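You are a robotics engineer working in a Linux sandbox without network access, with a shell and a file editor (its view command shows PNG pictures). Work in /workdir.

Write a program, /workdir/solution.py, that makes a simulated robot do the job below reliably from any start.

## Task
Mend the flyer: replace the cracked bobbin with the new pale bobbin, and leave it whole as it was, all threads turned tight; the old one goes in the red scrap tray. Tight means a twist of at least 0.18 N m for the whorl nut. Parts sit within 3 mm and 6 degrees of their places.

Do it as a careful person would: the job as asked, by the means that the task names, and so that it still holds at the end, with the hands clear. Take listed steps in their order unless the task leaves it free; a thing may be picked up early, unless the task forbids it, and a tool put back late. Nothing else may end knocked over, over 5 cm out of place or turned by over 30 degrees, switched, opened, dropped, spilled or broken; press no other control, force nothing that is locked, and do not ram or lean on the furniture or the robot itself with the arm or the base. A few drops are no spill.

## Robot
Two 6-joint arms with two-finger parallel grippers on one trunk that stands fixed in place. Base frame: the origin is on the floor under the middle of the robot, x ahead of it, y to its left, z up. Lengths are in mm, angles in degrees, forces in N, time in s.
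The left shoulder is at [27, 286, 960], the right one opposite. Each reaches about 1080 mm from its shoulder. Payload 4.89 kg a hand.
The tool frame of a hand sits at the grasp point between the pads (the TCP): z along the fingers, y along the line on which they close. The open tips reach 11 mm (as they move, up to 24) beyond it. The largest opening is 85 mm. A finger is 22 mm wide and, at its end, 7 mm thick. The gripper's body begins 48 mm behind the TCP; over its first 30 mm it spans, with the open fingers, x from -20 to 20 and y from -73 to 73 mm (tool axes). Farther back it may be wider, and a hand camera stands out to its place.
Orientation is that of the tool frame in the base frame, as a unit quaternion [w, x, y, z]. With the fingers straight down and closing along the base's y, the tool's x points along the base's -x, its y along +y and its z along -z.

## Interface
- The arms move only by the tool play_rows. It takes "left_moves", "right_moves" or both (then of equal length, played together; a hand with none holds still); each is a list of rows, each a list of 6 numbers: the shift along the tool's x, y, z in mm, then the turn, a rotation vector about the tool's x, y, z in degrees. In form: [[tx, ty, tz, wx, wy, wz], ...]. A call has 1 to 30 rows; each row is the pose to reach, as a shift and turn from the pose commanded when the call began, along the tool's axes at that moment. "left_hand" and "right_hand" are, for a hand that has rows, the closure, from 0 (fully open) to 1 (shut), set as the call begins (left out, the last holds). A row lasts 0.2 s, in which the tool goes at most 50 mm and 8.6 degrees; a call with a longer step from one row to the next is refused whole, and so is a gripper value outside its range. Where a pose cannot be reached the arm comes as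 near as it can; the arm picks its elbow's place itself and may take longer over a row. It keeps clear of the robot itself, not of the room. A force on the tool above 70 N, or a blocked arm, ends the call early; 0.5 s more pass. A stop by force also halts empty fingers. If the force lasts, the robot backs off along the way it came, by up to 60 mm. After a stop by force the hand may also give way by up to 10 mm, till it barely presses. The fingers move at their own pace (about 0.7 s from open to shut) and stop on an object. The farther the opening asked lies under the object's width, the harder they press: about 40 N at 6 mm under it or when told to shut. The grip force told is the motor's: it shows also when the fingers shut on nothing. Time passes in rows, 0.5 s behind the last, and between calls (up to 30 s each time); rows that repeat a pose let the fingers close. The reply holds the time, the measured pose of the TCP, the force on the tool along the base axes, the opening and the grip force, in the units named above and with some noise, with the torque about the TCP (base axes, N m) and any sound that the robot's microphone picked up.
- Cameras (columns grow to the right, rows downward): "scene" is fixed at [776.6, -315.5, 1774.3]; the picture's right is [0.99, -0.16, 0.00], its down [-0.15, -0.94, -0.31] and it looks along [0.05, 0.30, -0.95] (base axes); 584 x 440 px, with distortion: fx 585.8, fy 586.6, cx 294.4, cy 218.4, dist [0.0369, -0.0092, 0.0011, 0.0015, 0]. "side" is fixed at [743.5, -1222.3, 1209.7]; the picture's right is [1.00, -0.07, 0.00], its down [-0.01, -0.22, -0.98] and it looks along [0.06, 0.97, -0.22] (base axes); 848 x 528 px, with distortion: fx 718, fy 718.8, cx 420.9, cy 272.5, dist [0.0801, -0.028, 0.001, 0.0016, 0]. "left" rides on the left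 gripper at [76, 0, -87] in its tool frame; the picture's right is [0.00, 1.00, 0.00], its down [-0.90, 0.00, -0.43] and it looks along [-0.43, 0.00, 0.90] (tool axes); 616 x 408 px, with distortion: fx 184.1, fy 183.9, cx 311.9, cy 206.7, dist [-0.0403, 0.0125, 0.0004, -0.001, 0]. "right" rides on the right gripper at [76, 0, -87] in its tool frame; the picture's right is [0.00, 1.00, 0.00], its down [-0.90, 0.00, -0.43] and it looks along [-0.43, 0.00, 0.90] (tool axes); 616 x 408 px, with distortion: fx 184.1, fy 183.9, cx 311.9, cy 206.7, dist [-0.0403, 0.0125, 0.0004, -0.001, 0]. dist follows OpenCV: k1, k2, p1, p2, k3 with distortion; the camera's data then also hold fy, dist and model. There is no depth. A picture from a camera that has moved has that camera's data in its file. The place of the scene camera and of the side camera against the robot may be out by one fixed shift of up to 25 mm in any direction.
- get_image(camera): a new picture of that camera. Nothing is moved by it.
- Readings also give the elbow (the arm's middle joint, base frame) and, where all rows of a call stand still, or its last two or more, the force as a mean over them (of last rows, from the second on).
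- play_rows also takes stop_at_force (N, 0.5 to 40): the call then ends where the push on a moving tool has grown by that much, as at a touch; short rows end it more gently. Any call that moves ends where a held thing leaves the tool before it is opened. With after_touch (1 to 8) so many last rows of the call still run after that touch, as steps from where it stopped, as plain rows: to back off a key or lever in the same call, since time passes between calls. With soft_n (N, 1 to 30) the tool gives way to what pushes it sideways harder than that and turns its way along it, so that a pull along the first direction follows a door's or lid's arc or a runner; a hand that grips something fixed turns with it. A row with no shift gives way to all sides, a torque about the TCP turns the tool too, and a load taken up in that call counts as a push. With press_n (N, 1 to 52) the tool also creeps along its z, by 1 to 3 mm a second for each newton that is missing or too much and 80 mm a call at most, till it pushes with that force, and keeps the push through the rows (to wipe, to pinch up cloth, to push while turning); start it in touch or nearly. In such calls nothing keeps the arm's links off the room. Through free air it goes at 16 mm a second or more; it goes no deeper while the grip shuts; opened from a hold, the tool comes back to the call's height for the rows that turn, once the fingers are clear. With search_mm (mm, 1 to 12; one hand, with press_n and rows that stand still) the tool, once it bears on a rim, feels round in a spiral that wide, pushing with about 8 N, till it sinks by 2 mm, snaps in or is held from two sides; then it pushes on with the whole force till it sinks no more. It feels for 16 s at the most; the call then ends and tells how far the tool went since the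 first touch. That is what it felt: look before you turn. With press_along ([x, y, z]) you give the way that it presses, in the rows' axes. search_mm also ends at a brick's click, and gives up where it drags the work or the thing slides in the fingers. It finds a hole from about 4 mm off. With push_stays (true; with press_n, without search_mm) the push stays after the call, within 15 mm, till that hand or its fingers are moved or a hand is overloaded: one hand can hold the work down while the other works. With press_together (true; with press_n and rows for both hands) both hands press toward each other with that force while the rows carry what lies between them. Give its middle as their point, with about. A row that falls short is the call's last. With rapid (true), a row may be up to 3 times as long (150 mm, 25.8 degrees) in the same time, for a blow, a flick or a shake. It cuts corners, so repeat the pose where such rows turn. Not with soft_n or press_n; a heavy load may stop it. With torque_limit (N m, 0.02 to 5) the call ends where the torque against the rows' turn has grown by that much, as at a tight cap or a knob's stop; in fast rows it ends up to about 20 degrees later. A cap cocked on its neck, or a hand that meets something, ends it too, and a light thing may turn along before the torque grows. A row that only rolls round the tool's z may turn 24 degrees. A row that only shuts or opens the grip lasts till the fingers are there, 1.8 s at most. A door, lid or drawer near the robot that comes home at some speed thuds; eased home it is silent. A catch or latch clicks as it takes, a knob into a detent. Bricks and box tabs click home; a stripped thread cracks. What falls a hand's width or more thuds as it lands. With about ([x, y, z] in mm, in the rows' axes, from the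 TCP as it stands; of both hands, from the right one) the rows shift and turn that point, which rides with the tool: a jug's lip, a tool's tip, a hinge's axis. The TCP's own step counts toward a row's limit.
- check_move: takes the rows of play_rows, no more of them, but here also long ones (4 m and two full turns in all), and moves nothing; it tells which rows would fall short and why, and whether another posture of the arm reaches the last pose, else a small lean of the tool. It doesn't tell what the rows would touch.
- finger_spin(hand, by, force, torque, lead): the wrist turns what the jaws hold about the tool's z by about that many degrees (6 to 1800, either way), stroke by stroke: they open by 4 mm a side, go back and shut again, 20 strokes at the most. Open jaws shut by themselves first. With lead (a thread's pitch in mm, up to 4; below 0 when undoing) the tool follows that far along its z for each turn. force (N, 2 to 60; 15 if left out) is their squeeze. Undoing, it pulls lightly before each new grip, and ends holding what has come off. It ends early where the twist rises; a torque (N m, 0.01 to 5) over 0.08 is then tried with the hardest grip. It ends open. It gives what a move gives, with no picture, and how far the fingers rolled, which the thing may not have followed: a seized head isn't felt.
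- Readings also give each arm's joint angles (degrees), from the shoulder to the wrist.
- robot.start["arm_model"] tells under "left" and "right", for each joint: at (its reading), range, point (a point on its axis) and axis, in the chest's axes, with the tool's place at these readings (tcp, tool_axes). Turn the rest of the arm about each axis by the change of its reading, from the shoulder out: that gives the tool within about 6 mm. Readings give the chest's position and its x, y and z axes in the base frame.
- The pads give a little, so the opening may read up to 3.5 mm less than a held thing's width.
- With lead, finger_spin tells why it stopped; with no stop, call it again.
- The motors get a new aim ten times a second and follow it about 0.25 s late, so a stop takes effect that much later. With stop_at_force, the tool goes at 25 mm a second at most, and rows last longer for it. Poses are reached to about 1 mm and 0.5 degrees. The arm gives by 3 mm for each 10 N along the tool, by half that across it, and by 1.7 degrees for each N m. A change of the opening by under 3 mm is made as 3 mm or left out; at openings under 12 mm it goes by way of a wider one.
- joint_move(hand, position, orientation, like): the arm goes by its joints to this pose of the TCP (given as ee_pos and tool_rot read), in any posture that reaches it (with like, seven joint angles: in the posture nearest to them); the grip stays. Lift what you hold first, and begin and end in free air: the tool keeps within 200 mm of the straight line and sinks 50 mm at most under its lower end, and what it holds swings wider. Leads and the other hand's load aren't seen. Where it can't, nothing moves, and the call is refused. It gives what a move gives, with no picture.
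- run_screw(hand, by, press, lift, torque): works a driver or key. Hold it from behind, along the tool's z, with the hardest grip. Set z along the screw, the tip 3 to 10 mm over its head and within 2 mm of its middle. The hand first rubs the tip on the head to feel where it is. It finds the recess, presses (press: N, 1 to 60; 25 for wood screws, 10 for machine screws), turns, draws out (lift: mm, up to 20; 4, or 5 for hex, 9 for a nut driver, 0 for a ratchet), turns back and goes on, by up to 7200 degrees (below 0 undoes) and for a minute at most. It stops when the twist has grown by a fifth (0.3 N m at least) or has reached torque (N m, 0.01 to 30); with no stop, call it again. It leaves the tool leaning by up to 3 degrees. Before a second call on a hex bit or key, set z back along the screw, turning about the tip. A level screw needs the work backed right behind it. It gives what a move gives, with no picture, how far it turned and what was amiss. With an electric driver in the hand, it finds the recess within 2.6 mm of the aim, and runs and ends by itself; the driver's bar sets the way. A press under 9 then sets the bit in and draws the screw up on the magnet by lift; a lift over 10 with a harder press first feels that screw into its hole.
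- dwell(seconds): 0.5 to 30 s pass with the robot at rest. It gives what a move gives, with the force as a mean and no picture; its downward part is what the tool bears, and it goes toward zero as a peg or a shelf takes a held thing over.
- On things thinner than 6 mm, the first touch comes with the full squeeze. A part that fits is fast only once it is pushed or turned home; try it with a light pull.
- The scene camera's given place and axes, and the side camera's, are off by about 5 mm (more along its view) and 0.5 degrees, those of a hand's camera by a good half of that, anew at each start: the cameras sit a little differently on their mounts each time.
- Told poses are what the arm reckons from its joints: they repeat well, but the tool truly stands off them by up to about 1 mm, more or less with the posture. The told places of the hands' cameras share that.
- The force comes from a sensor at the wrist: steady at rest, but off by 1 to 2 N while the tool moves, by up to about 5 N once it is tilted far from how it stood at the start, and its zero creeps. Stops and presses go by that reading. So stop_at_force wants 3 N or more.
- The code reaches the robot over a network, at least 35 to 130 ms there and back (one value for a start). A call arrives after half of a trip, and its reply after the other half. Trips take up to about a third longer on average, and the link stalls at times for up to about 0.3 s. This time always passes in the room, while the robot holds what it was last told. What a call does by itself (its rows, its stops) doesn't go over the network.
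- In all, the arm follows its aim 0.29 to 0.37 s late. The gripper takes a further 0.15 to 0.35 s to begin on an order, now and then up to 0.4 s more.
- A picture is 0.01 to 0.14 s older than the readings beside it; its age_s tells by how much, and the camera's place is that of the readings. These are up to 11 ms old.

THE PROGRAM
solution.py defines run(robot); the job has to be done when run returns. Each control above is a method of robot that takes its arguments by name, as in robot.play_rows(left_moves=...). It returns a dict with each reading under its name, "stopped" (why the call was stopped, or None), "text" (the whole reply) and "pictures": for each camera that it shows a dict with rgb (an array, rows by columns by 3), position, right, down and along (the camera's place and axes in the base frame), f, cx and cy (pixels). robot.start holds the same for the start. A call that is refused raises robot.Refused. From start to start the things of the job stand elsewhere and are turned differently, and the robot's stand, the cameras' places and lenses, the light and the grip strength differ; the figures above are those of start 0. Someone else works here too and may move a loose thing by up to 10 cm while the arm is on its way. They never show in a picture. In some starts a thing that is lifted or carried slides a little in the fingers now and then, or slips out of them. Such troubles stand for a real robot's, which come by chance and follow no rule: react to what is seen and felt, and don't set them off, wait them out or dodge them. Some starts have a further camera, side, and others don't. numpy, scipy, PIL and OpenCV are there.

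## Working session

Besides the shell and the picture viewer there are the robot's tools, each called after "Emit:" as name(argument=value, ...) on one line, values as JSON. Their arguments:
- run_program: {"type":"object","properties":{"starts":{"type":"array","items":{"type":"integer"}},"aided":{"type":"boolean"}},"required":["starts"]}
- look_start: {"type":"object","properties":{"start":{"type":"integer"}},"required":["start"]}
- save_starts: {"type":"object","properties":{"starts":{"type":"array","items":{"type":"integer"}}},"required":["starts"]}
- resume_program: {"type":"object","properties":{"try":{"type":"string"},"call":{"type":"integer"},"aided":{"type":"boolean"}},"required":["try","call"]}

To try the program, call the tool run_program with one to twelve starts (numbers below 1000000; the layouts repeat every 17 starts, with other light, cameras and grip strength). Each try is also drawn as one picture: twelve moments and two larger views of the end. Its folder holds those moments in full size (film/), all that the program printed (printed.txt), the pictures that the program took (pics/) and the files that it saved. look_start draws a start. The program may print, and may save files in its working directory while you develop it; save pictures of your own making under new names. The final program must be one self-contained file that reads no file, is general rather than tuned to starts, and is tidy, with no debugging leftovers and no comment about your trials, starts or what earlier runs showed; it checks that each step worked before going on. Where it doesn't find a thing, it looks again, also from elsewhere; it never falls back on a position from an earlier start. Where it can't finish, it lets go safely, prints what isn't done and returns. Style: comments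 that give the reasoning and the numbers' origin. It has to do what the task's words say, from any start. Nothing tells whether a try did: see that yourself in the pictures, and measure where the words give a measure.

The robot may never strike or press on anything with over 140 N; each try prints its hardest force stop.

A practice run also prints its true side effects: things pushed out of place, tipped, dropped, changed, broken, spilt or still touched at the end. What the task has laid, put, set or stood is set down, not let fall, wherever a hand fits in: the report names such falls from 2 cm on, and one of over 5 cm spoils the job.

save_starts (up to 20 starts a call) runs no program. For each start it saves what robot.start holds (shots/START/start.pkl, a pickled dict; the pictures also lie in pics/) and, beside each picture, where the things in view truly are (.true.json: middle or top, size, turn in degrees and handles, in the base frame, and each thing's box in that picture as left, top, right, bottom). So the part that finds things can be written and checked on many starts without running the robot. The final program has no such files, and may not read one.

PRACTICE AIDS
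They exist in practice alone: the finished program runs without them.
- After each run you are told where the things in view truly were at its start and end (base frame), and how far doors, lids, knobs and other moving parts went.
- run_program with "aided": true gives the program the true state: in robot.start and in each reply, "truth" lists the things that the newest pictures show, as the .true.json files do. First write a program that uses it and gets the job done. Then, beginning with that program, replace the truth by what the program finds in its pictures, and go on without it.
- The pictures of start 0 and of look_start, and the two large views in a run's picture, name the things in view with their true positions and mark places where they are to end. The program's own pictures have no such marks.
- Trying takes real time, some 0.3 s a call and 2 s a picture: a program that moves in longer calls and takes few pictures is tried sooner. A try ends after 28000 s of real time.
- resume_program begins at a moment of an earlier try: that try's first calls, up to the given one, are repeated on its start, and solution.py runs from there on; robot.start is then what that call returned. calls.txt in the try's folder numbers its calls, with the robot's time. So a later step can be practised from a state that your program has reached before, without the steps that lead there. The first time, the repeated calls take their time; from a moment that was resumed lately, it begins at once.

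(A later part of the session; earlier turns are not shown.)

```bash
            plan = (standing or not exact) and self.bench.plan(part, [goal], hands, 30 if exact else 60)
            if not plan:
                self.rearrange(part)
            elif self.pick(plan[0], part, plan[1]):
                return plan[0]
        raise Stuck(f"the {part.name} cannot be taken the right way up")

    def follow_slide(self, hand):
        """Look whether the load has slid in the fingers, and if so, where it sits now."""
        view, part, pose, axes = hand.look(past_load=False), hand.load, hand.load_pose, hand.rotation.T
        seen = fit_part([view], part, pose, axes * [[4], [1], [4]], [0.1 * axes[0]], (8, 5, 3, 1.5, 1.5))
        mouths = [view.project(p.centre + np.outer((-1, 1), part.half * p.axis)) for p in (pose, seen)]
        if np.abs(mouths[0] - mouths[1]).max() > 1.2:      # pixels; less is the fit's own scatter
            hand.hold(part, seen)

    def slide_on(self, hand, height):
        """Lower the load along the spindle till it bears at that height, and let go.

        The bores leave under 1 mm of play. Where the part catches on the spindle's tip or
        shoulder, it is lifted a little and tried in rings around that place.
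        """
        bench, part = self.bench, hand.load
        self.lift_off(hand)
        position, rotation = self.approach(hand, part, bench.seat(part), hand.held)
        self.travel(hand, at_height(position, bench.travel_height(part)), rotation)
        self.watch_flyer(hand)
        entry = Pose(bench.on_spindle(SPINDLE_TIP + 5 + part.half), UP)
        hand.move(*tool_pose(entry, hand.held, rotation[:, 1]))
        self.follow_slide(hand)
        self.watch_flyer(hand)
        seated, rotation = tool_pose(Pose(bench.on_spindle(height), UP), hand.held, rotation[:, 1])
        rings = [radius * bearing(angle) for radius, step in ((0, 360), (0.9, 60), (1.8, 40), (2.7, 30))
                 for angle in range(0, 360, step)]
        tried, deepest, level = 0, np.inf, hand.position[2]
        while tried < len(rings):
            aim = seated + rings[tried]
            hand.settle(at_height(aim, level), rotation)
            touched = (level > aim[2] + 8 and hand.feel(aim + 5 * UP, rotation, step=4, force=5)
                       or hand.feel(aim - 6 * UP, rotation, force=5))
            if not touched:
                raise Setback(f"the {part.name} has missed the spindle")
            if hand.position[2] < seated[2] + 3:
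                bench.stack.append(part)
                self.let_go(hand, part.opening)
                return
            if hand.position[2] < deepest - 2:
                seated, deepest, tried = aim, hand.position[2], 0
            tried, level = tried + 1, hand.position[2] + 2
            hand.move(at_height(hand.position, level))
        raise Setback(f"the {part.name} does not go onto the spindle")

    # The nut

    def grip_nut(self, height, roll):
        """Shut the fingers, which are around the nut, with the wrist at that roll.

        Gives the upward force and the torque about the spindle that the wrist reads without load.
        """
        hand, pose = self.main, Pose(self.bench.on_spindle(height), UP)
        position = pose.centre + next(holds(NUT)).centre[2] * UP
        hand.twist(roll - hand.roll(hand.position, hand.rotation))
        hand.move(position, hand.rolled(position, roll))
        idle = hand.reading("contact_force")[2], hand.reading("moment")[2]
        hand.grip(0)
        hand.hold(NUT, pose)
        return idle

    def thread_holds(self, idle_force):
        """Pull on the nut by 1.2 mm (4 N) at a time: the flyer weighs only 10 N."""
        for _ in range(3):
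            self.main.play([(0, 0, -1.2, 0, 0, 0)] * 2)
            if self.main.reading("contact_force")[2] < idle_force - 2.2:
                return True
        return False

    def unscrew(self):
        """Turn the nut off, stroke by stroke, and end holding it."""
        for stroke in range(12):
            height = NUT.seat + min(THREAD_LENGTH, stroke * PITCH * STROKE / 360)
            idle_force, _ = self.grip_nut(height, STROKE / 2)
            self.main.twist(-STROKE, lead=PITCH)
            if not self.thread_holds(idle_force):
                return
            self.main.grip(NUT.opening)
        raise Stuck("the whorl nut does not come off")

    def screw_on(self):
        """Run the nut, which rests on the thread, down to the whorl and make it tight."""
        hand, run = self.main, 0.0
        hand.move(hand.position - STANDOFF * UP, step=15)
        for _ in range(12):
            height = NUT.seat + max(0.0, THREAD_LENGTH - run)
            idle_force, _ = self.grip_nut(height, -STROKE / 2)
            # A light push lets the thread take. Slow rows keep the overrun at the end small.
            feed = {"lead": PITCH} if run else {"press_n": 3}
            bears = hand.twist(STROKE, step=12, torque_limit=0.12, **feed)
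            if run or (not bears and self.thread_holds(idle_force)):
                run += PITCH * STROKE / 360
            hand.grip(NUT.opening)
            if bears and self.tighten(height):
                return
        raise Setback("the whorl nut does not get tight")

    def tighten(self, height):
        """Turn on by 3 degrees (0.06 N m) at a time; True once the nut holds the full torque."""
        hand = self.main
        _, idle_torque = self.grip_nut(height, 0)
        torque = 0.0
        for _ in range(25):
            hand.twist(3, step=1.5)
            torque = hand.reading("moment")[2] - idle_torque
            if torque >= TIGHT:
                print(f"The whorl nut is tight at {torque:.2f} N m.")
                break
        hand.grip(NUT.opening)
        return torque >= TIGHT

    # The steps

    def take_off(self, part):
        goal = self.bench.resting(part, self.bench.free_spot(part, [self.main]), UP, LANDING)
        self.set_down(self.fetch(part, goal, [self.main]), goal)

    def scrap(self, part):
        bench = self.bench
        self.find_again(bench.tray, RED, "scrap tray")
        goal = bench.resting(part, bench.tray.top, UP, LANDING)
        hand = self.fetch(part, goal, self.hands)
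        self.set_down(hand, goal)
        bench.track(bench.tray, RED, [hand.look()])
        if bench.tray.inset(bench.loose[part].centre) < part.radius:
            raise Setback(f"the {part.name} is not in the tray")

    def put_on(self, part):
        bench = self.bench
        hand = self.fetch(part, bench.seat(part), [self.main], exact=True)
        self.slide_on(hand, part.seat + (THREAD_LENGTH if part is NUT else 0))
        if part is NUT:
            self.screw_on()
            # A nut on a crossed thread gets tight as well, but stands too high.
            views = self.look_around(hand, bench.on_spindle(SPINDLE_TIP + 30))
            seen = fit_part(views, NUT, bench.seat(NUT), 5 * np.eye(3), [], (6, 3, 1.5, 1.5))
            if abs(seen.centre[2] - bench.seat(NUT).centre[2]) > 2.5:
                raise Setback("the whorl nut is not down on the whorl")

    def free_hands(self):
        """Set down what a hand still holds, and draw empty fingers back."""
        for hand in sorted(self.out, key=lambda hand: bool(hand.load)):
            if hand.load:
                self.put_aside(hand)
            elif hand.position[2] < self.bench.travel_height() - STANDOFF or len(self.out) > 1:
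                self.let_go(hand, hand.gap + (8 if hand.reading("grip_force") > 5 else 0))

    def persist(self, step, part):
        """Do a step; after a setback, find the part anew and try again."""
        for attempt in range(ATTEMPTS):
            try:
                if attempt:
                    self.free_hands()
                    self.locate(part)
                step(part)
                return
            except Setback as setback:
                print(f"Setback: {setback}.")
        raise Stuck(f"{ATTEMPTS} tries with the {part.name} have failed")

    def give_up(self):
        """Let go safely: whatever is held is lowered till it bears, and the hands are parked."""
        for hand in list(self.out):
            if hand.load:
                with suppress(Setback):
                    hand.feel(at_height(hand.position, self.bench.level), step=4)
                self.let_go(hand, hand.gap + 16)
        self.park()


def run(robot):
    job = Job(robot)
    steps = ([(job.take_off, part, "take off the") for part in (NUT, WHORL, SPACER)]
             + [(job.scrap, OLD_BOBBIN, "scrap the")]
             + [(job.put_on, part, "put on the") for part in (NEW_BOBBIN, SPACER, WHORL)]
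             + [(job.put_on, NUT, "put on and tighten the")])
    try:
        job.survey()
        while steps:
            job.persist(*steps[0][:2])
            steps.pop(0)
        job.park()
        print("The flyer is mended, and the cracked bobbin is in the scrap tray.")
    except (Stuck, Setback, robot.Refused) as trouble:
        left = ", ".join(f"{words} {part.name}" for _, part, words in steps) or "park the hands"
        print(f"Stopped: {trouble}. Not done: {left}.")
        with suppress(Stuck, Setback, robot.Refused):
            job.give_up()
EOF
python3 - <<'EOF'
p='/workdir/src/a_vision.py'; s=open(p).read()
s=s.replace('''from dataclasses import dataclass
from functools import cached_property
from itertools import product
''','''from contextlib import suppress
from dataclasses import dataclass
from functools import cached_property, lru_cache
from itertools import count, product
''')
s=s.replace('''SPINDLE_TIP = 177.0                     # above the board
''','''SPINDLE_TIP = 177.0                     # above the board
# What a hand must keep off, as (height of the top, size): spindle, U-shaped frame, the thumb screw
# on either side, and the block, taken 4 mm lower so that a part lying on it can still be gripped.
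FLYER_BULK = ((SPINDLE_TIP, (10, 10, 150)), (121, (128, 18, 80)), (22, (16, 136, 22)), (24, (150, 110, 24)))

# The nut.
PITCH, THREAD_LENGTH = 1.0, 6.0         # M6, right-handed
STROKE = 329.0                          # nearly all that the wrist can turn
TIGHT = 0.30                            # 0.18 is asked, and the wrist's reading scatters by 0.03

# The hands.
PARKED = np.array([420.0, 470.0, 1180.0])       # the left hand, before its shoulder and out of the way
MEETING = np.array([500.0, 0.0, 1130.0])        # where the hands meet, with their wrists above the flyer
STANDOFF = 45.0                                 # the straight way to and from a part
LANDING = 9.0                                   # the last of the way down, which is felt
ATTEMPTS = 7

# Shares of a part's outline that lie on edges. A part gives 0.7 to 0.9, clutter mostly under 0.5.
SURE, LIKELY = 0.62, 0.55
''')
s=s.replace('''    """The box whose top best matches a patch of the colour within radius of top, and how well."""''','''    """The box within radius of top that has the colour inside its edges and not outside, or None."""''')
s=s.replace('''    best = (-np.inf, None)
    for yaw in yaws:''','''    best, found = 0.25, None    # a clear box gives 0.6 to 0.8, a half hidden one 0.3
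    for yaw in yaws:''')
s=s.replace('''        if match.max() > best[0]:
            best = (match.max(), Box(grid.reshape(-1, 3)[match.argmax()], yaw, size))
    return best''','''        if match.max() > best:
            best, found = match.max(), Box(grid.reshape(-1, 3)[match.argmax()].copy(), yaw, size)
    return found''')
s=s.replace("def circles(self, pose, eye, rings, count=32):","def circles(self, pose, eye, rings, each=32):").replace("2 * np.pi, count, endpoint","2 * np.pi, each, endpoint")
s=s.replace("count, labels, stats, _ = cv2","patches, labels, stats, _ = cv2").replace("if count < 2:","if patches < 2:")
s=s.replace("floor, count=4):","floor, most=3):").replace("len(poses) < count and","len(poses) < most and")
s=s.replace('''    def depth_below(self, axis):''','''    @property
    def opening(self):
        """The gap with which the fingers come and go: 8 mm clear on either side."""
        return 2 * self.radius + 16

    def depth_below(self, axis):''')
open(p,'w').write(s)
EOF
cat > dev/harness.py <<'EOF'


# ======================================================================= development harness
import sys as _sys, pickle as _pickle, time as _time, traceback as _tb, functools as _ft
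_plain_run = run
class _Proxy:
    def __init__(s, robot):
        s.r = robot; s.start = robot.start; s.Refused = robot.Refused; s.log = []; s.T = {}; s.last = robot.start; s.n = 0; s.job = None; s.hook = None
        s.note(robot.start)
    def note(s, r):
        t = r.get('truth')
        if t: s.T.update({x['name']: x for x in (t['things'] if isinstance(t, dict) else t)})
    def who(s):
        f = _sys._getframe(2); n = []
        while f:
            if f.f_code.co_name not in ('w', 'play', 'run', 'persist', 'look'): n.append(f.f_code.co_name)
            f = f.f_back
        return '<'.join(n[:3])
    def play_rows(s, **kw):
        side = 'left' if 'left_moves' in kw else 'right'
        if s.hook: kw = s.hook(s, side, kw) or kw
        r = s.last = s.r.play_rows(**kw); s.n += 1; s.note(r)
        extra = [l for l in r['text'].split('\n') if not l.startswith(('left_', 'right_', 'chest', 'clock', 'right joints', 'left joints', 'stopped in row'))]
        print(f"   . {s.n} t{r['clock']} {side[0]} {s.who()} n{len(kw[side+'_moves'])} p{r[side+'_ee_pos']} F{r[side+'_contact_force']} M{r[side+'_moment'][2]} gap{r[side+'_finger_gap']}/{r[side+'_grip_force']} j{r[side+'_joint angles'][6]}", (r['stopped'] or '')[:60], *extra)
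        if r['stopped'] and 'asked' not in r['stopped']: print('STOP', r['stopped'])
        for l in extra:
            if 'short' in l or 'heard' in l: print('NOTE', s.n, s.who(), l[:300])
        return r
    def get_image(s, camera):
        r = s.r.get_image(camera=camera); s.n += 1; s.note(r)
        h = {x.side: x for x in s.job.hands}.get(camera)
        s.log.append(dict(n=s.n, tag=s.who(), cam=camera, pic=r['pictures'][camera], truth=dict(s.T), p=h and h.position, R=h and h.rotation, gap=h and h.gap, mount=h.mount if h else np.zeros(6),
                          bench=s.job.bench and [(b.top.copy(), b.yaw, b.size) for b in (s.job.bench.board, s.job.bench.flyer, s.job.bench.tray)]))
        return r
def _show(v):
    if isinstance(v, Part): return v.name
    if isinstance(v, Pose): return f'Pose({v.centre.round(1)},{v.axis.round(2)})'
    if isinstance(v, Box): return f'Box({v.top.round(1)},{v.yaw:.1f})'
    if isinstance(v, Hand): return v.side
    if isinstance(v, (list, tuple)): return '[' + ','.join(filter(None, map(_show, v))) + ']'
    if isinstance(v, (View, Job, Bench)) or callable(v): return ''
    if isinstance(v, (np.ndarray, float)): return str(np.round(v, 2))
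    return str(v)
def _trace(P, owner, name):
    f = getattr(owner, name)
    def w(*a, **k):
        n0 = P.n
        r = f(*a, **k)
        part = next((x for x in a if isinstance(x, Part)), None) or next((x.load for x in a if isinstance(x, Hand) and x.load), None)
        t = part and P.T.get(part.name)
        more = f"truth {t['centre']} {t['tilt']}" if t else ''
        if name == 'track': a = a[:2]
        if name == 'calibrate': more = f"mount {a[1].mount.round(2)} {_show(a[0].bench.flyer)} {_show(a[0].bench.board)} truth {P.T.get('whorl nut', {}).get('centre')}"
        if name in ('follow_slide', 'pick') and a[1].load: more += f' held {_show(a[1].held)} at {a[1].load_pose.centre.round(1)}'
        print(f"[{n0}-{P.n} t{P.last['clock']}] {name}{_show(a)} -> {_show(r)} {more}")
        return r
    setattr(owner, name, w)
def _prepare(robot):
    _sys.stdout = open('out.txt', 'w', buffering=1); np.set_printoptions(suppress=True, linewidth=200)
    P = _Proxy(robot)
    init = Job.__init__
    def w(s, r): init(s, r); P.job = s
    Job.__init__ = w
    for n in 'calibrate watch_part pick set_down slide_on follow_slide locate search_near hand_over rearrange unscrew screw_on'.split(): _trace(P, Job, n)
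    for n in 'track plan free_spot'.split(): _trace(P, Bench, n)
    return P
def run(robot):
    P = _prepare(robot); t0 = _time.process_time()
    P.hook = globals().get('_hook')
    try: globals().get('_scenario', _plain_run)(P)
    except Exception: _tb.print_exc(file=_sys.stdout); print('CRASH')
    finally:
        print('cpu', round(_time.process_time() - t0), 'calls', P.n, 'pics', len(P.log), 'clock', P.last['clock'])
        _pickle.dump(P.log, open('log.pkl', 'wb'))
EOF
cat > dev/build.sh <<'EOF'
#!/bin/bash
# build.sh [extra files appended]
cd /workdir; cat src/a_vision.py src/b_hand.py src/c_bench.py src/d_job.py > src/whole.py; cat src/whole.py "$@" > solution.py; python3 -m py_compile solution.py; wc -l solution.py
EOF
chmod +x dev/build.sh; dev/build.sh dev/harness.py; df -h /workdir | tail -1; python3 --version
cat > dev/t_plan.py <<'EOF'
import sys,time,pickle; sys.path[:0]=['dev','src']
from whole import *
from data import logs
np.set_printoptions(suppress=True,precision=1,linewidth=200)
class R: start=pickle.load(open('shots/0/start.pkl','rb'))
for s,L in logs():
    t=time.time(); b=Bench.seen_in(View(L[0]['pic'])); t1=time.time()-t
    hs=sorted([Hand(R,x) for x in('right','left')],key=lambda h:-h.slack(b.on_spindle(202))); m=hs[0]
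    out=[s,m.side,'slack %.0f'%m.slack(b.on_spindle(237))]
    def sh(p): return p and '%s%.0f/%.0f'%(p[0].side[0],np.degrees(np.arcsin(p[1].axis[0])),p[0].roll(*b.approach(p[0],part,b.poses[part],p[1])))
    for part in (NUT,WHORL,SPACER,OLD_BOBBIN):
        spot=b.free_spot(part,[m]) if part is not OLD_BOBBIN else b.tray.top
        out+=[sh(b.plan(part,[b.resting(part,spot,UP,9)],hs,60)),'(%.0f %.0f)'%(b.room(spot+4*UP),b.board.inset(spot))]; b.forget(part); b.loose[part]=b.resting(part,spot)
    spot=b.free_spot(NEW_BOBBIN,hs); out+=['both(%.0f %.0f %.0f)'%(b.room(spot+4*UP,NEW_BOBBIN),b.board.inset(spot),min(h.slack(spot+285*UP) for h in hs))]
    for part in (NEW_BOBBIN,SPACER,WHORL,NUT):
        out+=[sh(b.plan(part,[b.seat(part)],[m],30))]; b.forget(part); b.stack.append(part)
    print(*out,'t %.1f %.1f'%(t1,time.time()-t))
EOF
python3 dev/t_plan.py
```

```text
1389 solution.py
/dev/vda        252G  2.4G   79G   3% /
Python 3.13.15
3 right slack 78 r0/2 (111 147) r0/2 (111 80) r0/2 (79 118) r-30/33 (60 108) both(62 143 19) r-20/-3 r0/6 r0/7 r0/-0 t 3.4 5.2
4 right slack 208 r0/1 (110 125) r0/1 (95 110) r0/1 (106 95) r0/-44 (60 107) both(93 125 27) r0/-5 r0/-4 r0/2 r0/-7 t 3.4 4.2
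5 left slack 61 l0/6 (111 136) l0/6 (105 85) l0/6 (93 98) l-30/7 (60 96) both(108 97 22) l0/-7 l0/0 l0/-2 l0/-7 t 3.5 5.2
6 right slack 47 r0/-2 (110 141) r0/-2 (103 117) r0/-2 (75 115) r-20/13 (60 109) both(110 79 187) r-20/0 r0/-6 r0/2 r0/-7 t 3.1 4.5
0 right slack 64 r0/4 (111 136) r0/4 (102 127) r0/4 (106 47) r-20/36 (60 100) both(110 55 123) r-20/-5 r0/5 r0/-5 r0/2 t 3.4 4.8
10 right slack 157 r0/-1 (110 147) r0/-1 (80 111) r0/-1 (111 80) r0/29 (60 105) both(108 98 147) r0/6 r0/6 r0/-34 r0/-2 t 3.4 4.2
11 right slack 121 r0/-7 (103 128) r0/-7 (75 137) r0/-7 (75 120) r-10/-39 (60 111) both(76 72 184) r-20/-8 r0/6 r0/1 r0/7 t 3.3 4.4
12 right slack 205 r0/7 (112 128) r0/7 (98 129) r0/7 (113 79) r-10/-56 (60 111) both(86 84 45) r0/1 r0/-6 r0/1 r0/7 t 3.5 4.5
13 left slack 125 l0/6 (112 135) l0/6 (77 129) l0/6 (75 94) l-30/74 (60 111) both(108 55 81) l0/5 l0/0 l0/-5 l0/-7 t 3.4 5.2
14 left slack 90 l0/-6 (111 157) l0/-6 (116 97) l0/-6 (97 62) l-30/-6 (60 111) both(110 100 27) l0/-4 l0/2 l0/-2 l0/-3 t 3.6 5.3
15 right slack 51 r0/1 (111 164) r0/1 (108 127) r0/1 (108 76) r-10/16 (60 112) both(106 84 218) r0/-0 r0/1 r0/5 r0/-4 t 3.5 4.5
16 left slack 99 l0/7 (116 114) l0/7 (84 128) l0/7 (90 59) r-20/25 (60 101) both(71 62 165) l0/-1 l0/4 l0/4 l0/-3 t 3.2 6.9
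2 left slack 224 l0/5 (100 121) l0/5 (96 128) l0/5 (74 133) l-20/38 (60 109) both(106 67 199) l0/5 l0/33 l0/4 l0/-6 t 3.5 5.0
7 right slack 193 r0/-2 (110 135) r0/-2 (106 100) r0/-2 (107 46) r0/-47 (60 109) both(103 108 118) r0/-1 r0/-3 r0/-6 r0/2 t 3.7 4.5
8 left slack 210 l0/2 (100 127) l0/2 (86 126) l0/2 (111 65) l-30/3 (60 107) both(105 67 52) l0/-2 l0/5 l0/50 l0/-1 t 3.4 5.1
9 right slack 154 r0/2 (103 117) r0/2 (82 137) r0/2 (101 55) r-10/-30 (60 109) both(105 100 76) r0/2 r0/1 r0/10 r0/1 t 3.6 4.6
```

Emit:
run_program(starts=[17,20,21,22], aided=true)

```text
start 17: the program ran to its end; ended at 475 s after 269 calls; force stops 0; side effects: none; picture: runs/009_start17/film.png
truly, at the start (base frame, mm): spinning flyer middle [764.0, -48.0, 836.0], turned -45.0 degrees; pale bobbin middle [856.0, 84.0, 788.0], turned 9.0 degrees; nylon spacer middle [768.0, -43.0, 888.0], turned -45.0 degrees; grooved whorl middle [768.0, -43.0, 902.0], turned -45.0 degrees; whorl nut middle [768.0, -43.0, 918.0], turned -45.0 degrees; cracked bobbin middle [768.0, -43.0, 844.0], turned -45.0 degrees; red scrap tray top [953.0, -110.0, 752.0], turned -137.0 degrees
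truly, at the end (base frame, mm): spinning flyer middle [764.0, -50.0, 836.0], turned -45.0 degrees; pale bobbin middle [767.0, -45.0, 844.0], turned -17.0 degrees; nylon spacer middle [768.0, -46.0, 888.0], turned -47.0 degrees; grooved whorl middle [768.0, -45.0, 902.0], turned -46.0 degrees; whorl nut middle [768.0, -45.0, 918.0], turned -82.0 degrees; cracked bobbin middle [951.0, -111.0, 792.0], turned -16.0 degrees; red scrap tray top [953.0, -111.0, 752.0], turned -137.0 degrees

start 20: the program ran to its end; ended at 372 s after 236 calls; force stops 0; side effects: none; picture: runs/009_start20/film.png
truly, at the start (base frame, mm): spinning flyer middle [774.0, -63.0, 836.0], turned -55.0 degrees; pale bobbin middle [820.0, 126.0, 788.0], turned -27.0 degrees; nylon spacer middle [779.0, -59.0, 888.0], turned -55.0 degrees; grooved whorl middle [779.0, -59.0, 902.0], turned -55.0 degrees; whorl nut middle [779.0, -59.0, 918.0], turned -55.0 degrees; cracked bobbin middle [779.0, -59.0, 844.0], turned -55.0 degrees; red scrap tray top [1008.0, -133.0, 752.0], turned -133.0 degrees
truly, at the end (base frame, mm): spinning flyer middle [774.0, -63.0, 836.0], turned -55.0 degrees; pale bobbin middle [779.0, -58.0, 844.0], turned -72.0 degrees; nylon spacer middle [779.0, -60.0, 888.0], turned -57.0 degrees; grooved whorl middle [779.0, -59.0, 902.0], turned -57.0 degrees; whorl nut middle [680.0, 112.0, 755.0], turned 172.0 degrees; cracked bobbin middle [1007.0, -132.0, 792.0], turned -21.0 degrees; red scrap tray top [1008.0, -133.0, 752.0], turned -133.0 degrees

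start 21: the program ran to its end; ended at 533 s after 320 calls; force stops 1, the hardest at 70 N; side effects: none; picture: runs/009_start21/film.png
truly, at the start (base frame, mm): spinning flyer middle [459.0, -477.0, 836.0], turned -130.0 degrees; pale bobbin middle [494.0, -318.0, 788.0], turned 117.0 degrees; nylon spacer middle [464.0, -481.0, 888.0], turned -130.0 degrees; grooved whorl middle [464.0, -481.0, 902.0], turned -130.0 degrees; whorl nut middle [464.0, -481.0, 918.0], turned -130.0 degrees; cracked bobbin middle [464.0, -481.0, 844.0], turned -130.0 degrees; red scrap tray top [486.0, -684.0, 752.0], turned 180.0 degrees; blue work board middle [438.0, -443.0, 744.0], turned -90.0 degrees
truly, at the end (base frame, mm): spinning flyer middle [458.0, -476.0, 836.0], turned -130.0 degrees; pale bobbin middle [463.0, -480.0, 844.0], turned 131.0 degrees; nylon spacer middle [463.0, -480.0, 888.0], turned -131.0 degrees; grooved whorl middle [463.0, -481.0, 902.0], turned -136.0 degrees; whorl nut middle [396.0, -293.0, 755.0], turned -72.0 degrees; cracked bobbin middle [485.0, -682.0, 792.0], turned 170.0 degrees; red scrap tray top [486.0, -684.0, 752.0], turned 180.0 degrees; blue work board middle [438.0, -443.0, 744.0], turned -90.0 degrees

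start 22: the program ran to its end; ended at 477 s after 295 calls; force stops 0; side effects: none; picture: runs/009_start22/film.png
truly, at the start (base frame, mm): spinning flyer middle [836.0, 161.0, 836.0], turned -47.0 degrees; pale bobbin middle [628.0, 354.0, 788.0], turned -19.0 degrees; nylon spacer middle [841.0, 165.0, 888.0], turned -47.0 degrees; grooved whorl middle [841.0, 165.0, 902.0], turned -47.0 degrees; whorl nut middle [841.0, 165.0, 918.0], turned -47.0 degrees; cracked bobbin middle [841.0, 165.0, 844.0], turned -47.0 degrees; red scrap tray top [968.0, -13.0, 752.0], turned -136.0 degrees
truly, at the end (base frame, mm): spinning flyer middle [834.0, 161.0, 836.0], turned -48.0 degrees; pale bobbin middle [840.0, 165.0, 844.0], turned -51.0 degrees; nylon spacer middle [839.0, 165.0, 888.0], turned -48.0 degrees; grooved whorl middle [839.0, 165.0, 902.0], turned -51.0 degrees; whorl nut middle [839.0, 165.0, 918.0], turned -131.0 degrees; cracked bobbin middle [967.0, -9.0, 792.0], turned -66.0 degrees; red scrap tray top [968.0, -13.0, 752.0], turned -136.0 degrees
```

```bash
cd /workdir && grep -v '^   \.' runs/009_start17/out.txt | cut -c1-260; for s in 20 21 22; do echo == $s; grep -v '^   \.\|^\[' runs/009_start$s/out.txt | cut -c1-260; done
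```

```text
[3-3 t3.9] free_spot[None,[right]] -> [657.85 106.34 748.  ] 
[9-9 t22.7] track[Box([766.3 -43.2 776.1],134.4)] -> True 
[18-18 t33.2] track[Box([754.6  30.4 748.1],132.5)] -> True 
[6-18 t33.2] calibrate[right] -> None mount [-1.02 -0.35  5.09 -0.01 -0.08  0.09] Box([768.6 -44.1 776.1],134.2) Box([754.6  30.4 748.1],132.5) truth [768.0, -43.0, 918.0]
[18-18 t33.2] free_spot[whorl nut,[right]] -> [649.58 105.43 748.1 ] truth [768.0, -43.0, 918.0] 0
[18-18 t33.2] plan[whorl nut,[Pose([649.6 105.4 764.1],[0. 0. 1.])],[right],60] -> [right,Pose([ 0.   0.  19.6],[ 0.  0. -1.]),Pose([649.6 105.4 764.1],[0. 0. 1.])] truth [768.0, -43.0, 918.0] 0
[21-21 t40.5] track[Box([768.4 -44.6 776.1],134.0)] -> True 
[23-68 t134.3] unscrew[] -> None 
[18-68 t134.3] pick[right,whorl nut,Pose([ 0.   0.  19.6],[ 0.  0. -1.])] -> True truth [768.0, -44.0, 928.0] 0 held Pose([-0.3  0.2 19.6],[ 0.  0. -1.]) at [768.4 -45.  928. ]
[75-76 t147.7] watch_part[right,whorl nut,Pose([649.9 105.8 755.1],[0. 0. 1.])] -> Pose([650.  105.5 755.1],[0. 0. 1.]) truth [649.0, 106.0, 755.0] 0
[68-76 t147.7] set_down[right,Pose([649.6 105.4 764.1],[0. 0. 1.])] -> None 
[76-76 t147.7] free_spot[grooved whorl,[right]] -> [619.58 210.43 748.1 ] truth [768.0, -44.0, 902.0] 0
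[76-76 t147.7] plan[grooved whorl,[Pose([619.6 210.4 766.1],[0. 0. 1.])],[right],60] -> [right,Pose([ 0.   0.  12.2],[ 0.  0. -1.]),Pose([619.6 210.4 766.1],[0. 0. 1.])] truth [768.0, -44.0, 902.0] 0
[79-79 t151.7] track[Box([768.4 -45.2 776.1],134.3)] -> True 
[76-82 t158.4] pick[right,grooved whorl,Pose([ 0.   0.  12.2],[ 0.  0. -1.])] -> True truth [768.0, -44.0, 902.0] 1 held Pose([-0.3 -0.2 12.2],[ 0.  0. -1.]) at [768.4 -45.2 902.1]
[89-90 t170.6] watch_part[right,grooved whorl,Pose([619.8 209.5 757.1],[0. 0. 1.])] -> Pose([620.  209.7 757.1],[0. 0. 1.]) truth [619.0, 210.0, 757.0] 0
[82-90 t170.6] set_down[right,Pose([619.6 210.4 766.1],[0. 0. 1.])] -> None 
[90-90 t170.6] free_spot[nylon spacer,[right]] -> [ 844.58 -239.57  748.1 ] truth [768.0, -44.0, 888.0] 0
[90-90 t170.6] plan[nylon spacer,[Pose([ 844.6 -239.6  761.1],[0. 0. 1.])],[right],60] -> [right,Pose([ 0.   0.  21.1],[ 0.  0. -1.]),Pose([ 844.6 -239.6  761.1],[0. 0. 1.])] truth [768.0, -44.0, 888.0] 0
[93-93 t175.1] track[Box([768.6 -45.3 776.1],134.4)] -> True 
[90-96 t181.6] pick[right,nylon spacer,Pose([ 0.   0.  21.1],[ 0.  0. -1.])] -> True truth [768.0, -45.0, 888.0] 0 held Pose([ 0.1 -0.2 20.7],[ 0.   -0.01 -1.  ]) at [768.6 -45.3 888.1]
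[103-104 t193.5] watch_part[right,nylon spacer,Pose([ 843.7 -239.7  752.1],[0. 0. 1.])] -> Pose([ 843.6 -239.9  752.1],[0. 0. 1.]) truth [844.0, -239.0, 752.0] 0
[96-104 t193.5] set_down[right,Pose([ 844.6 -239.6  761.1],[0. 0. 1.])] -> None 
[107-107 t197.5] track[Box([ 951.  -111.9  778.1],42.5)] -> True 
[107-107 t197.5] plan[cracked bobbin,[Pose([ 951.  -111.9  801.1],[0. 0. 1.])],[right,left],60] -> [right,Pose([12.1  0.  42.1],[-0.34  0.   -0.94]),Pose([ 951.  -111.9  801.1],[0. 0. 1.])] truth [768.0, -44.0, 844.0] 0
[109-109 t200.2] track[Box([768.7 -45.  776.1],134.4)] -> True 
[107-112 t206.6] pick[right,cracked bobbin,Pose([12.1  0.  42.1],[-0.34  0.   -0.94])] -> True truth [768.0, -45.0, 844.0] 0 held Pose([12.1 -0.3 42.1],[-0.34  0.   -0.94]) at [768.7 -45.  844.1]
[120-121 t222.8] watch_part[right,cracked bobbin,Pose([ 951.6 -111.7  792.1],[0. 0. 1.])] -> Pose([ 951.3 -112.   792.1],[0. 0. 1.]) truth [951.0, -111.0, 792.0] 0
[112-121 t222.8] set_down[right,Pose([ 951.  -111.9  801.1],[0. 0. 1.])] -> None 
[122-122 t222.8] track[Box([ 952.7 -113.6  778.1],42.3)] -> True 
[122-122 t222.8] plan[pale bobbin,[Pose([768.7 -45.  844.1],[0. 0. 1.])],[right],30] -> [right,Pose([12.1  0.  42.1],[-0.34  0.   -0.94]),Pose([768.7 -45.  844.1],[0. 0. 1.])] truth [856.0, 84.0, 788.0] 0
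[125-126 t229.1] watch_part[right,pale bobbin,Pose([866.   85.2 788.1],[0. 0. 1.])] -> Pose([855.5  83.5 788.1],[0. 0. 1.]) truth [856.0, 84.0, 788.0] 0
[122-131 t238.2] pick[right,pale bobbin,Pose([12.1  0.  42.1],[-0.34  0.   -0.94])] -> True truth [841.0, 80.0, 830.0] 0 held Pose([11.5 -0.2 42.4],[-0.34 -0.   -0.94]) at [840.9  79.  829.6]
[134-134 t241.3] track[Box([768.7 -44.3 776.1],134.6)] -> True 
[135-136 t242.5] follow_slide[right] -> None truth [769.0, -43.0, 971.0] 0 held Pose([11.5 -0.2 42.4],[-0.34 -0.   -0.94]) at [769.5 -43.8 970.9]
[137-137 t242.5] track[Box([769.2 -44.6 776.1],134.5)] -> True 
[131-144 t257.2] slide_on[right,96] -> None 
[144-144 t257.2] plan[nylon spacer,[Pose([769.2 -44.6 888.1],[0. 0. 1.])],[right],30] -> [right,Pose([ 0.   0.  21.1],[ 0.  0. -1.]),Pose([769.2 -44.6 888.1],[0. 0. 1.])] truth [844.0, -239.0, 752.0] 0
[147-148 t263.7] watch_part[right,nylon spacer,Pose([ 843.6 -239.9  752.1],[0. 0. 1.])] -> Pose([ 843.8 -239.8  752.1],[0. 0. 1.]) truth [844.0, -239.0, 752.0] 0
[144-153 t271.9] pick[right,nylon spacer,Pose([ 0.   0.  21.1],[ 0.  0. -1.])] -> True truth [842.0, -239.0, 797.0] 0 held Pose([ 0.8 -0.1 21. ],[ 0.  0. -1.]) at [ 842.  -239.8  797.2]
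[156-156 t275.2] track[Box([768.5 -45.2 776.1],134.4)] -> True 
[157-158 t276.7] follow_slide[right] -> None truth [769.0, -45.0, 935.0] 0 held Pose([ 0.8 -0.1 21. ],[ 0.  0. -1.]) at [768.9 -45.4 934.2]
[159-159 t276.7] track[Box([768.3 -45.3 776.1],134.4)] -> True 
[153-165 t286.8] slide_on[right,140] -> None 
[165-165 t286.8] plan[grooved whorl,[Pose([768.3 -45.3 902.1],[0. 0. 1.])],[right],30] -> [right,Pose([ 0.   0.  12.2],[ 0.  0. -1.]),Pose([768.3 -45.3 902.1],[0. 0. 1.])] truth [619.0, 210.0, 757.0] 0
[168-169 t291.7] watch_part[right,grooved whorl,Pose([620.  209.7 757.1],[0. 0. 1.])] -> Pose([620.1 209.5 757.1],[0. 0. 1.]) truth [619.0, 210.0, 757.0] 0
[165-174 t300.3] pick[right,grooved whorl,Pose([ 0.   0.  12.2],[ 0.  0. -1.])] -> True truth [620.0, 209.0, 801.0] 0 held Pose([ 0.2 -0.3 12.8],[ 0.  0. -1.]) at [620.7 209.  801.2]
[177-177 t304.1] track[Box([768.8 -45.5 776.1],134.4)] -> True 
[178-179 t305.4] follow_slide[right] -> None truth [769.0, -46.0, 939.0] 0 held Pose([ 0.2 -0.3 12.8],[ 0.  0. -1.]) at [769.6 -45.9 938.7]
[180-180 t305.4] track[Box([768.4 -45.3 776.1],134.4)] -> True 
[174-190 t319.8] slide_on[right,154] -> None 
[190-190 t319.8] plan[whorl nut,[Pose([768.4 -45.3 918.1],[0. 0. 1.])],[right],30] -> [right,Pose([ 0.   0.  19.6],[ 0.  0. -1.]),Pose([768.4 -45.3 918.1],[0. 0. 1.])] truth [649.0, 106.0, 755.0] 0
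[193-194 t324.2] watch_part[right,whorl nut,Pose([650.  105.5 755.1],[0. 0. 1.])] -> Pose([649.9 105.9 755.1],[0. 0. 1.]) truth [649.0, 106.0, 755.0] 0
[190-199 t332.2] pick[right,whorl nut,Pose([ 0.   0.  19.6],[ 0.  0. -1.])] -> True truth [649.0, 106.0, 799.0] 1 held Pose([-0.1 -0.4 19.9],[-0.  0. -1.]) at [650.5 106.3 799.5]
[202-202 t335.5] track[Box([768.8 -45.1 776.1],134.5)] -> True 
[203-204 t336.7] follow_slide[right] -> None truth [768.0, -45.0, 937.0] 1 held Pose([-0.1 -0.4 19.9],[-0.  0. -1.]) at [769.1 -44.6 937.2]
[205-205 t336.7] track[Box([768.3 -45.2 776.1],134.6)] -> True 
[199-211 t345.1] slide_on[right,176.0] -> None 
The whorl nut is tight at 0.31 N m.
[211-257 t459.1] screw_on[] -> None 
The flyer is mended, and the cracked bobbin is in the scrap tray.
cpu 15 calls 269 pics 40 clock 475.3
== 20
Setback: the whorl nut has missed the spindle.
Setback: nothing bears the whorl nut where it should.
Setback: nothing bears the whorl nut where it should.
Setback: nothing bears the whorl nut where it should.
Setback: nothing bears the whorl nut where it should.
Setback: nothing bears the whorl nut where it should.
Setback: nothing bears the whorl nut where it should.
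Stopped: 7 tries with the whorl nut have failed. Not done: put on and tighten the whorl nut.
cpu 16 calls 236 pics 36 clock 372.0
== 21
STOP stopped in row 1 (right hand): the force on the tool passed its limit at 70 N (the readings are from after the stop); the commanded pose is now the measured one
Setback: the right arm was stopped: stopped in row 1 (right hand): the force on the tool passed its limit at 70 N (the readings are from after the stop); the commanded pose is now the measured one.
Setback: the whorl nut has missed the spindle.
Setback: the whorl nut has missed the spindle.
Setback: nothing bears the whorl nut where it should.
Setback: nothing bears the whorl nut where it should.
Setback: nothing bears the whorl nut where it should.
Setback: nothing bears the whorl nut where it should.
Setback: nothing bears the whorl nut where it should.
Stopped: 7 tries with the whorl nut have failed. Not done: put on and tighten the whorl nut.
cpu 56 calls 320 pics 54 clock 533.1
== 22
The whorl nut is tight at 0.37 N m.
The flyer is mended, and the cracked bobbin is in the scrap tray.
cpu 16 calls 295 pics 40 clock 477.2
```

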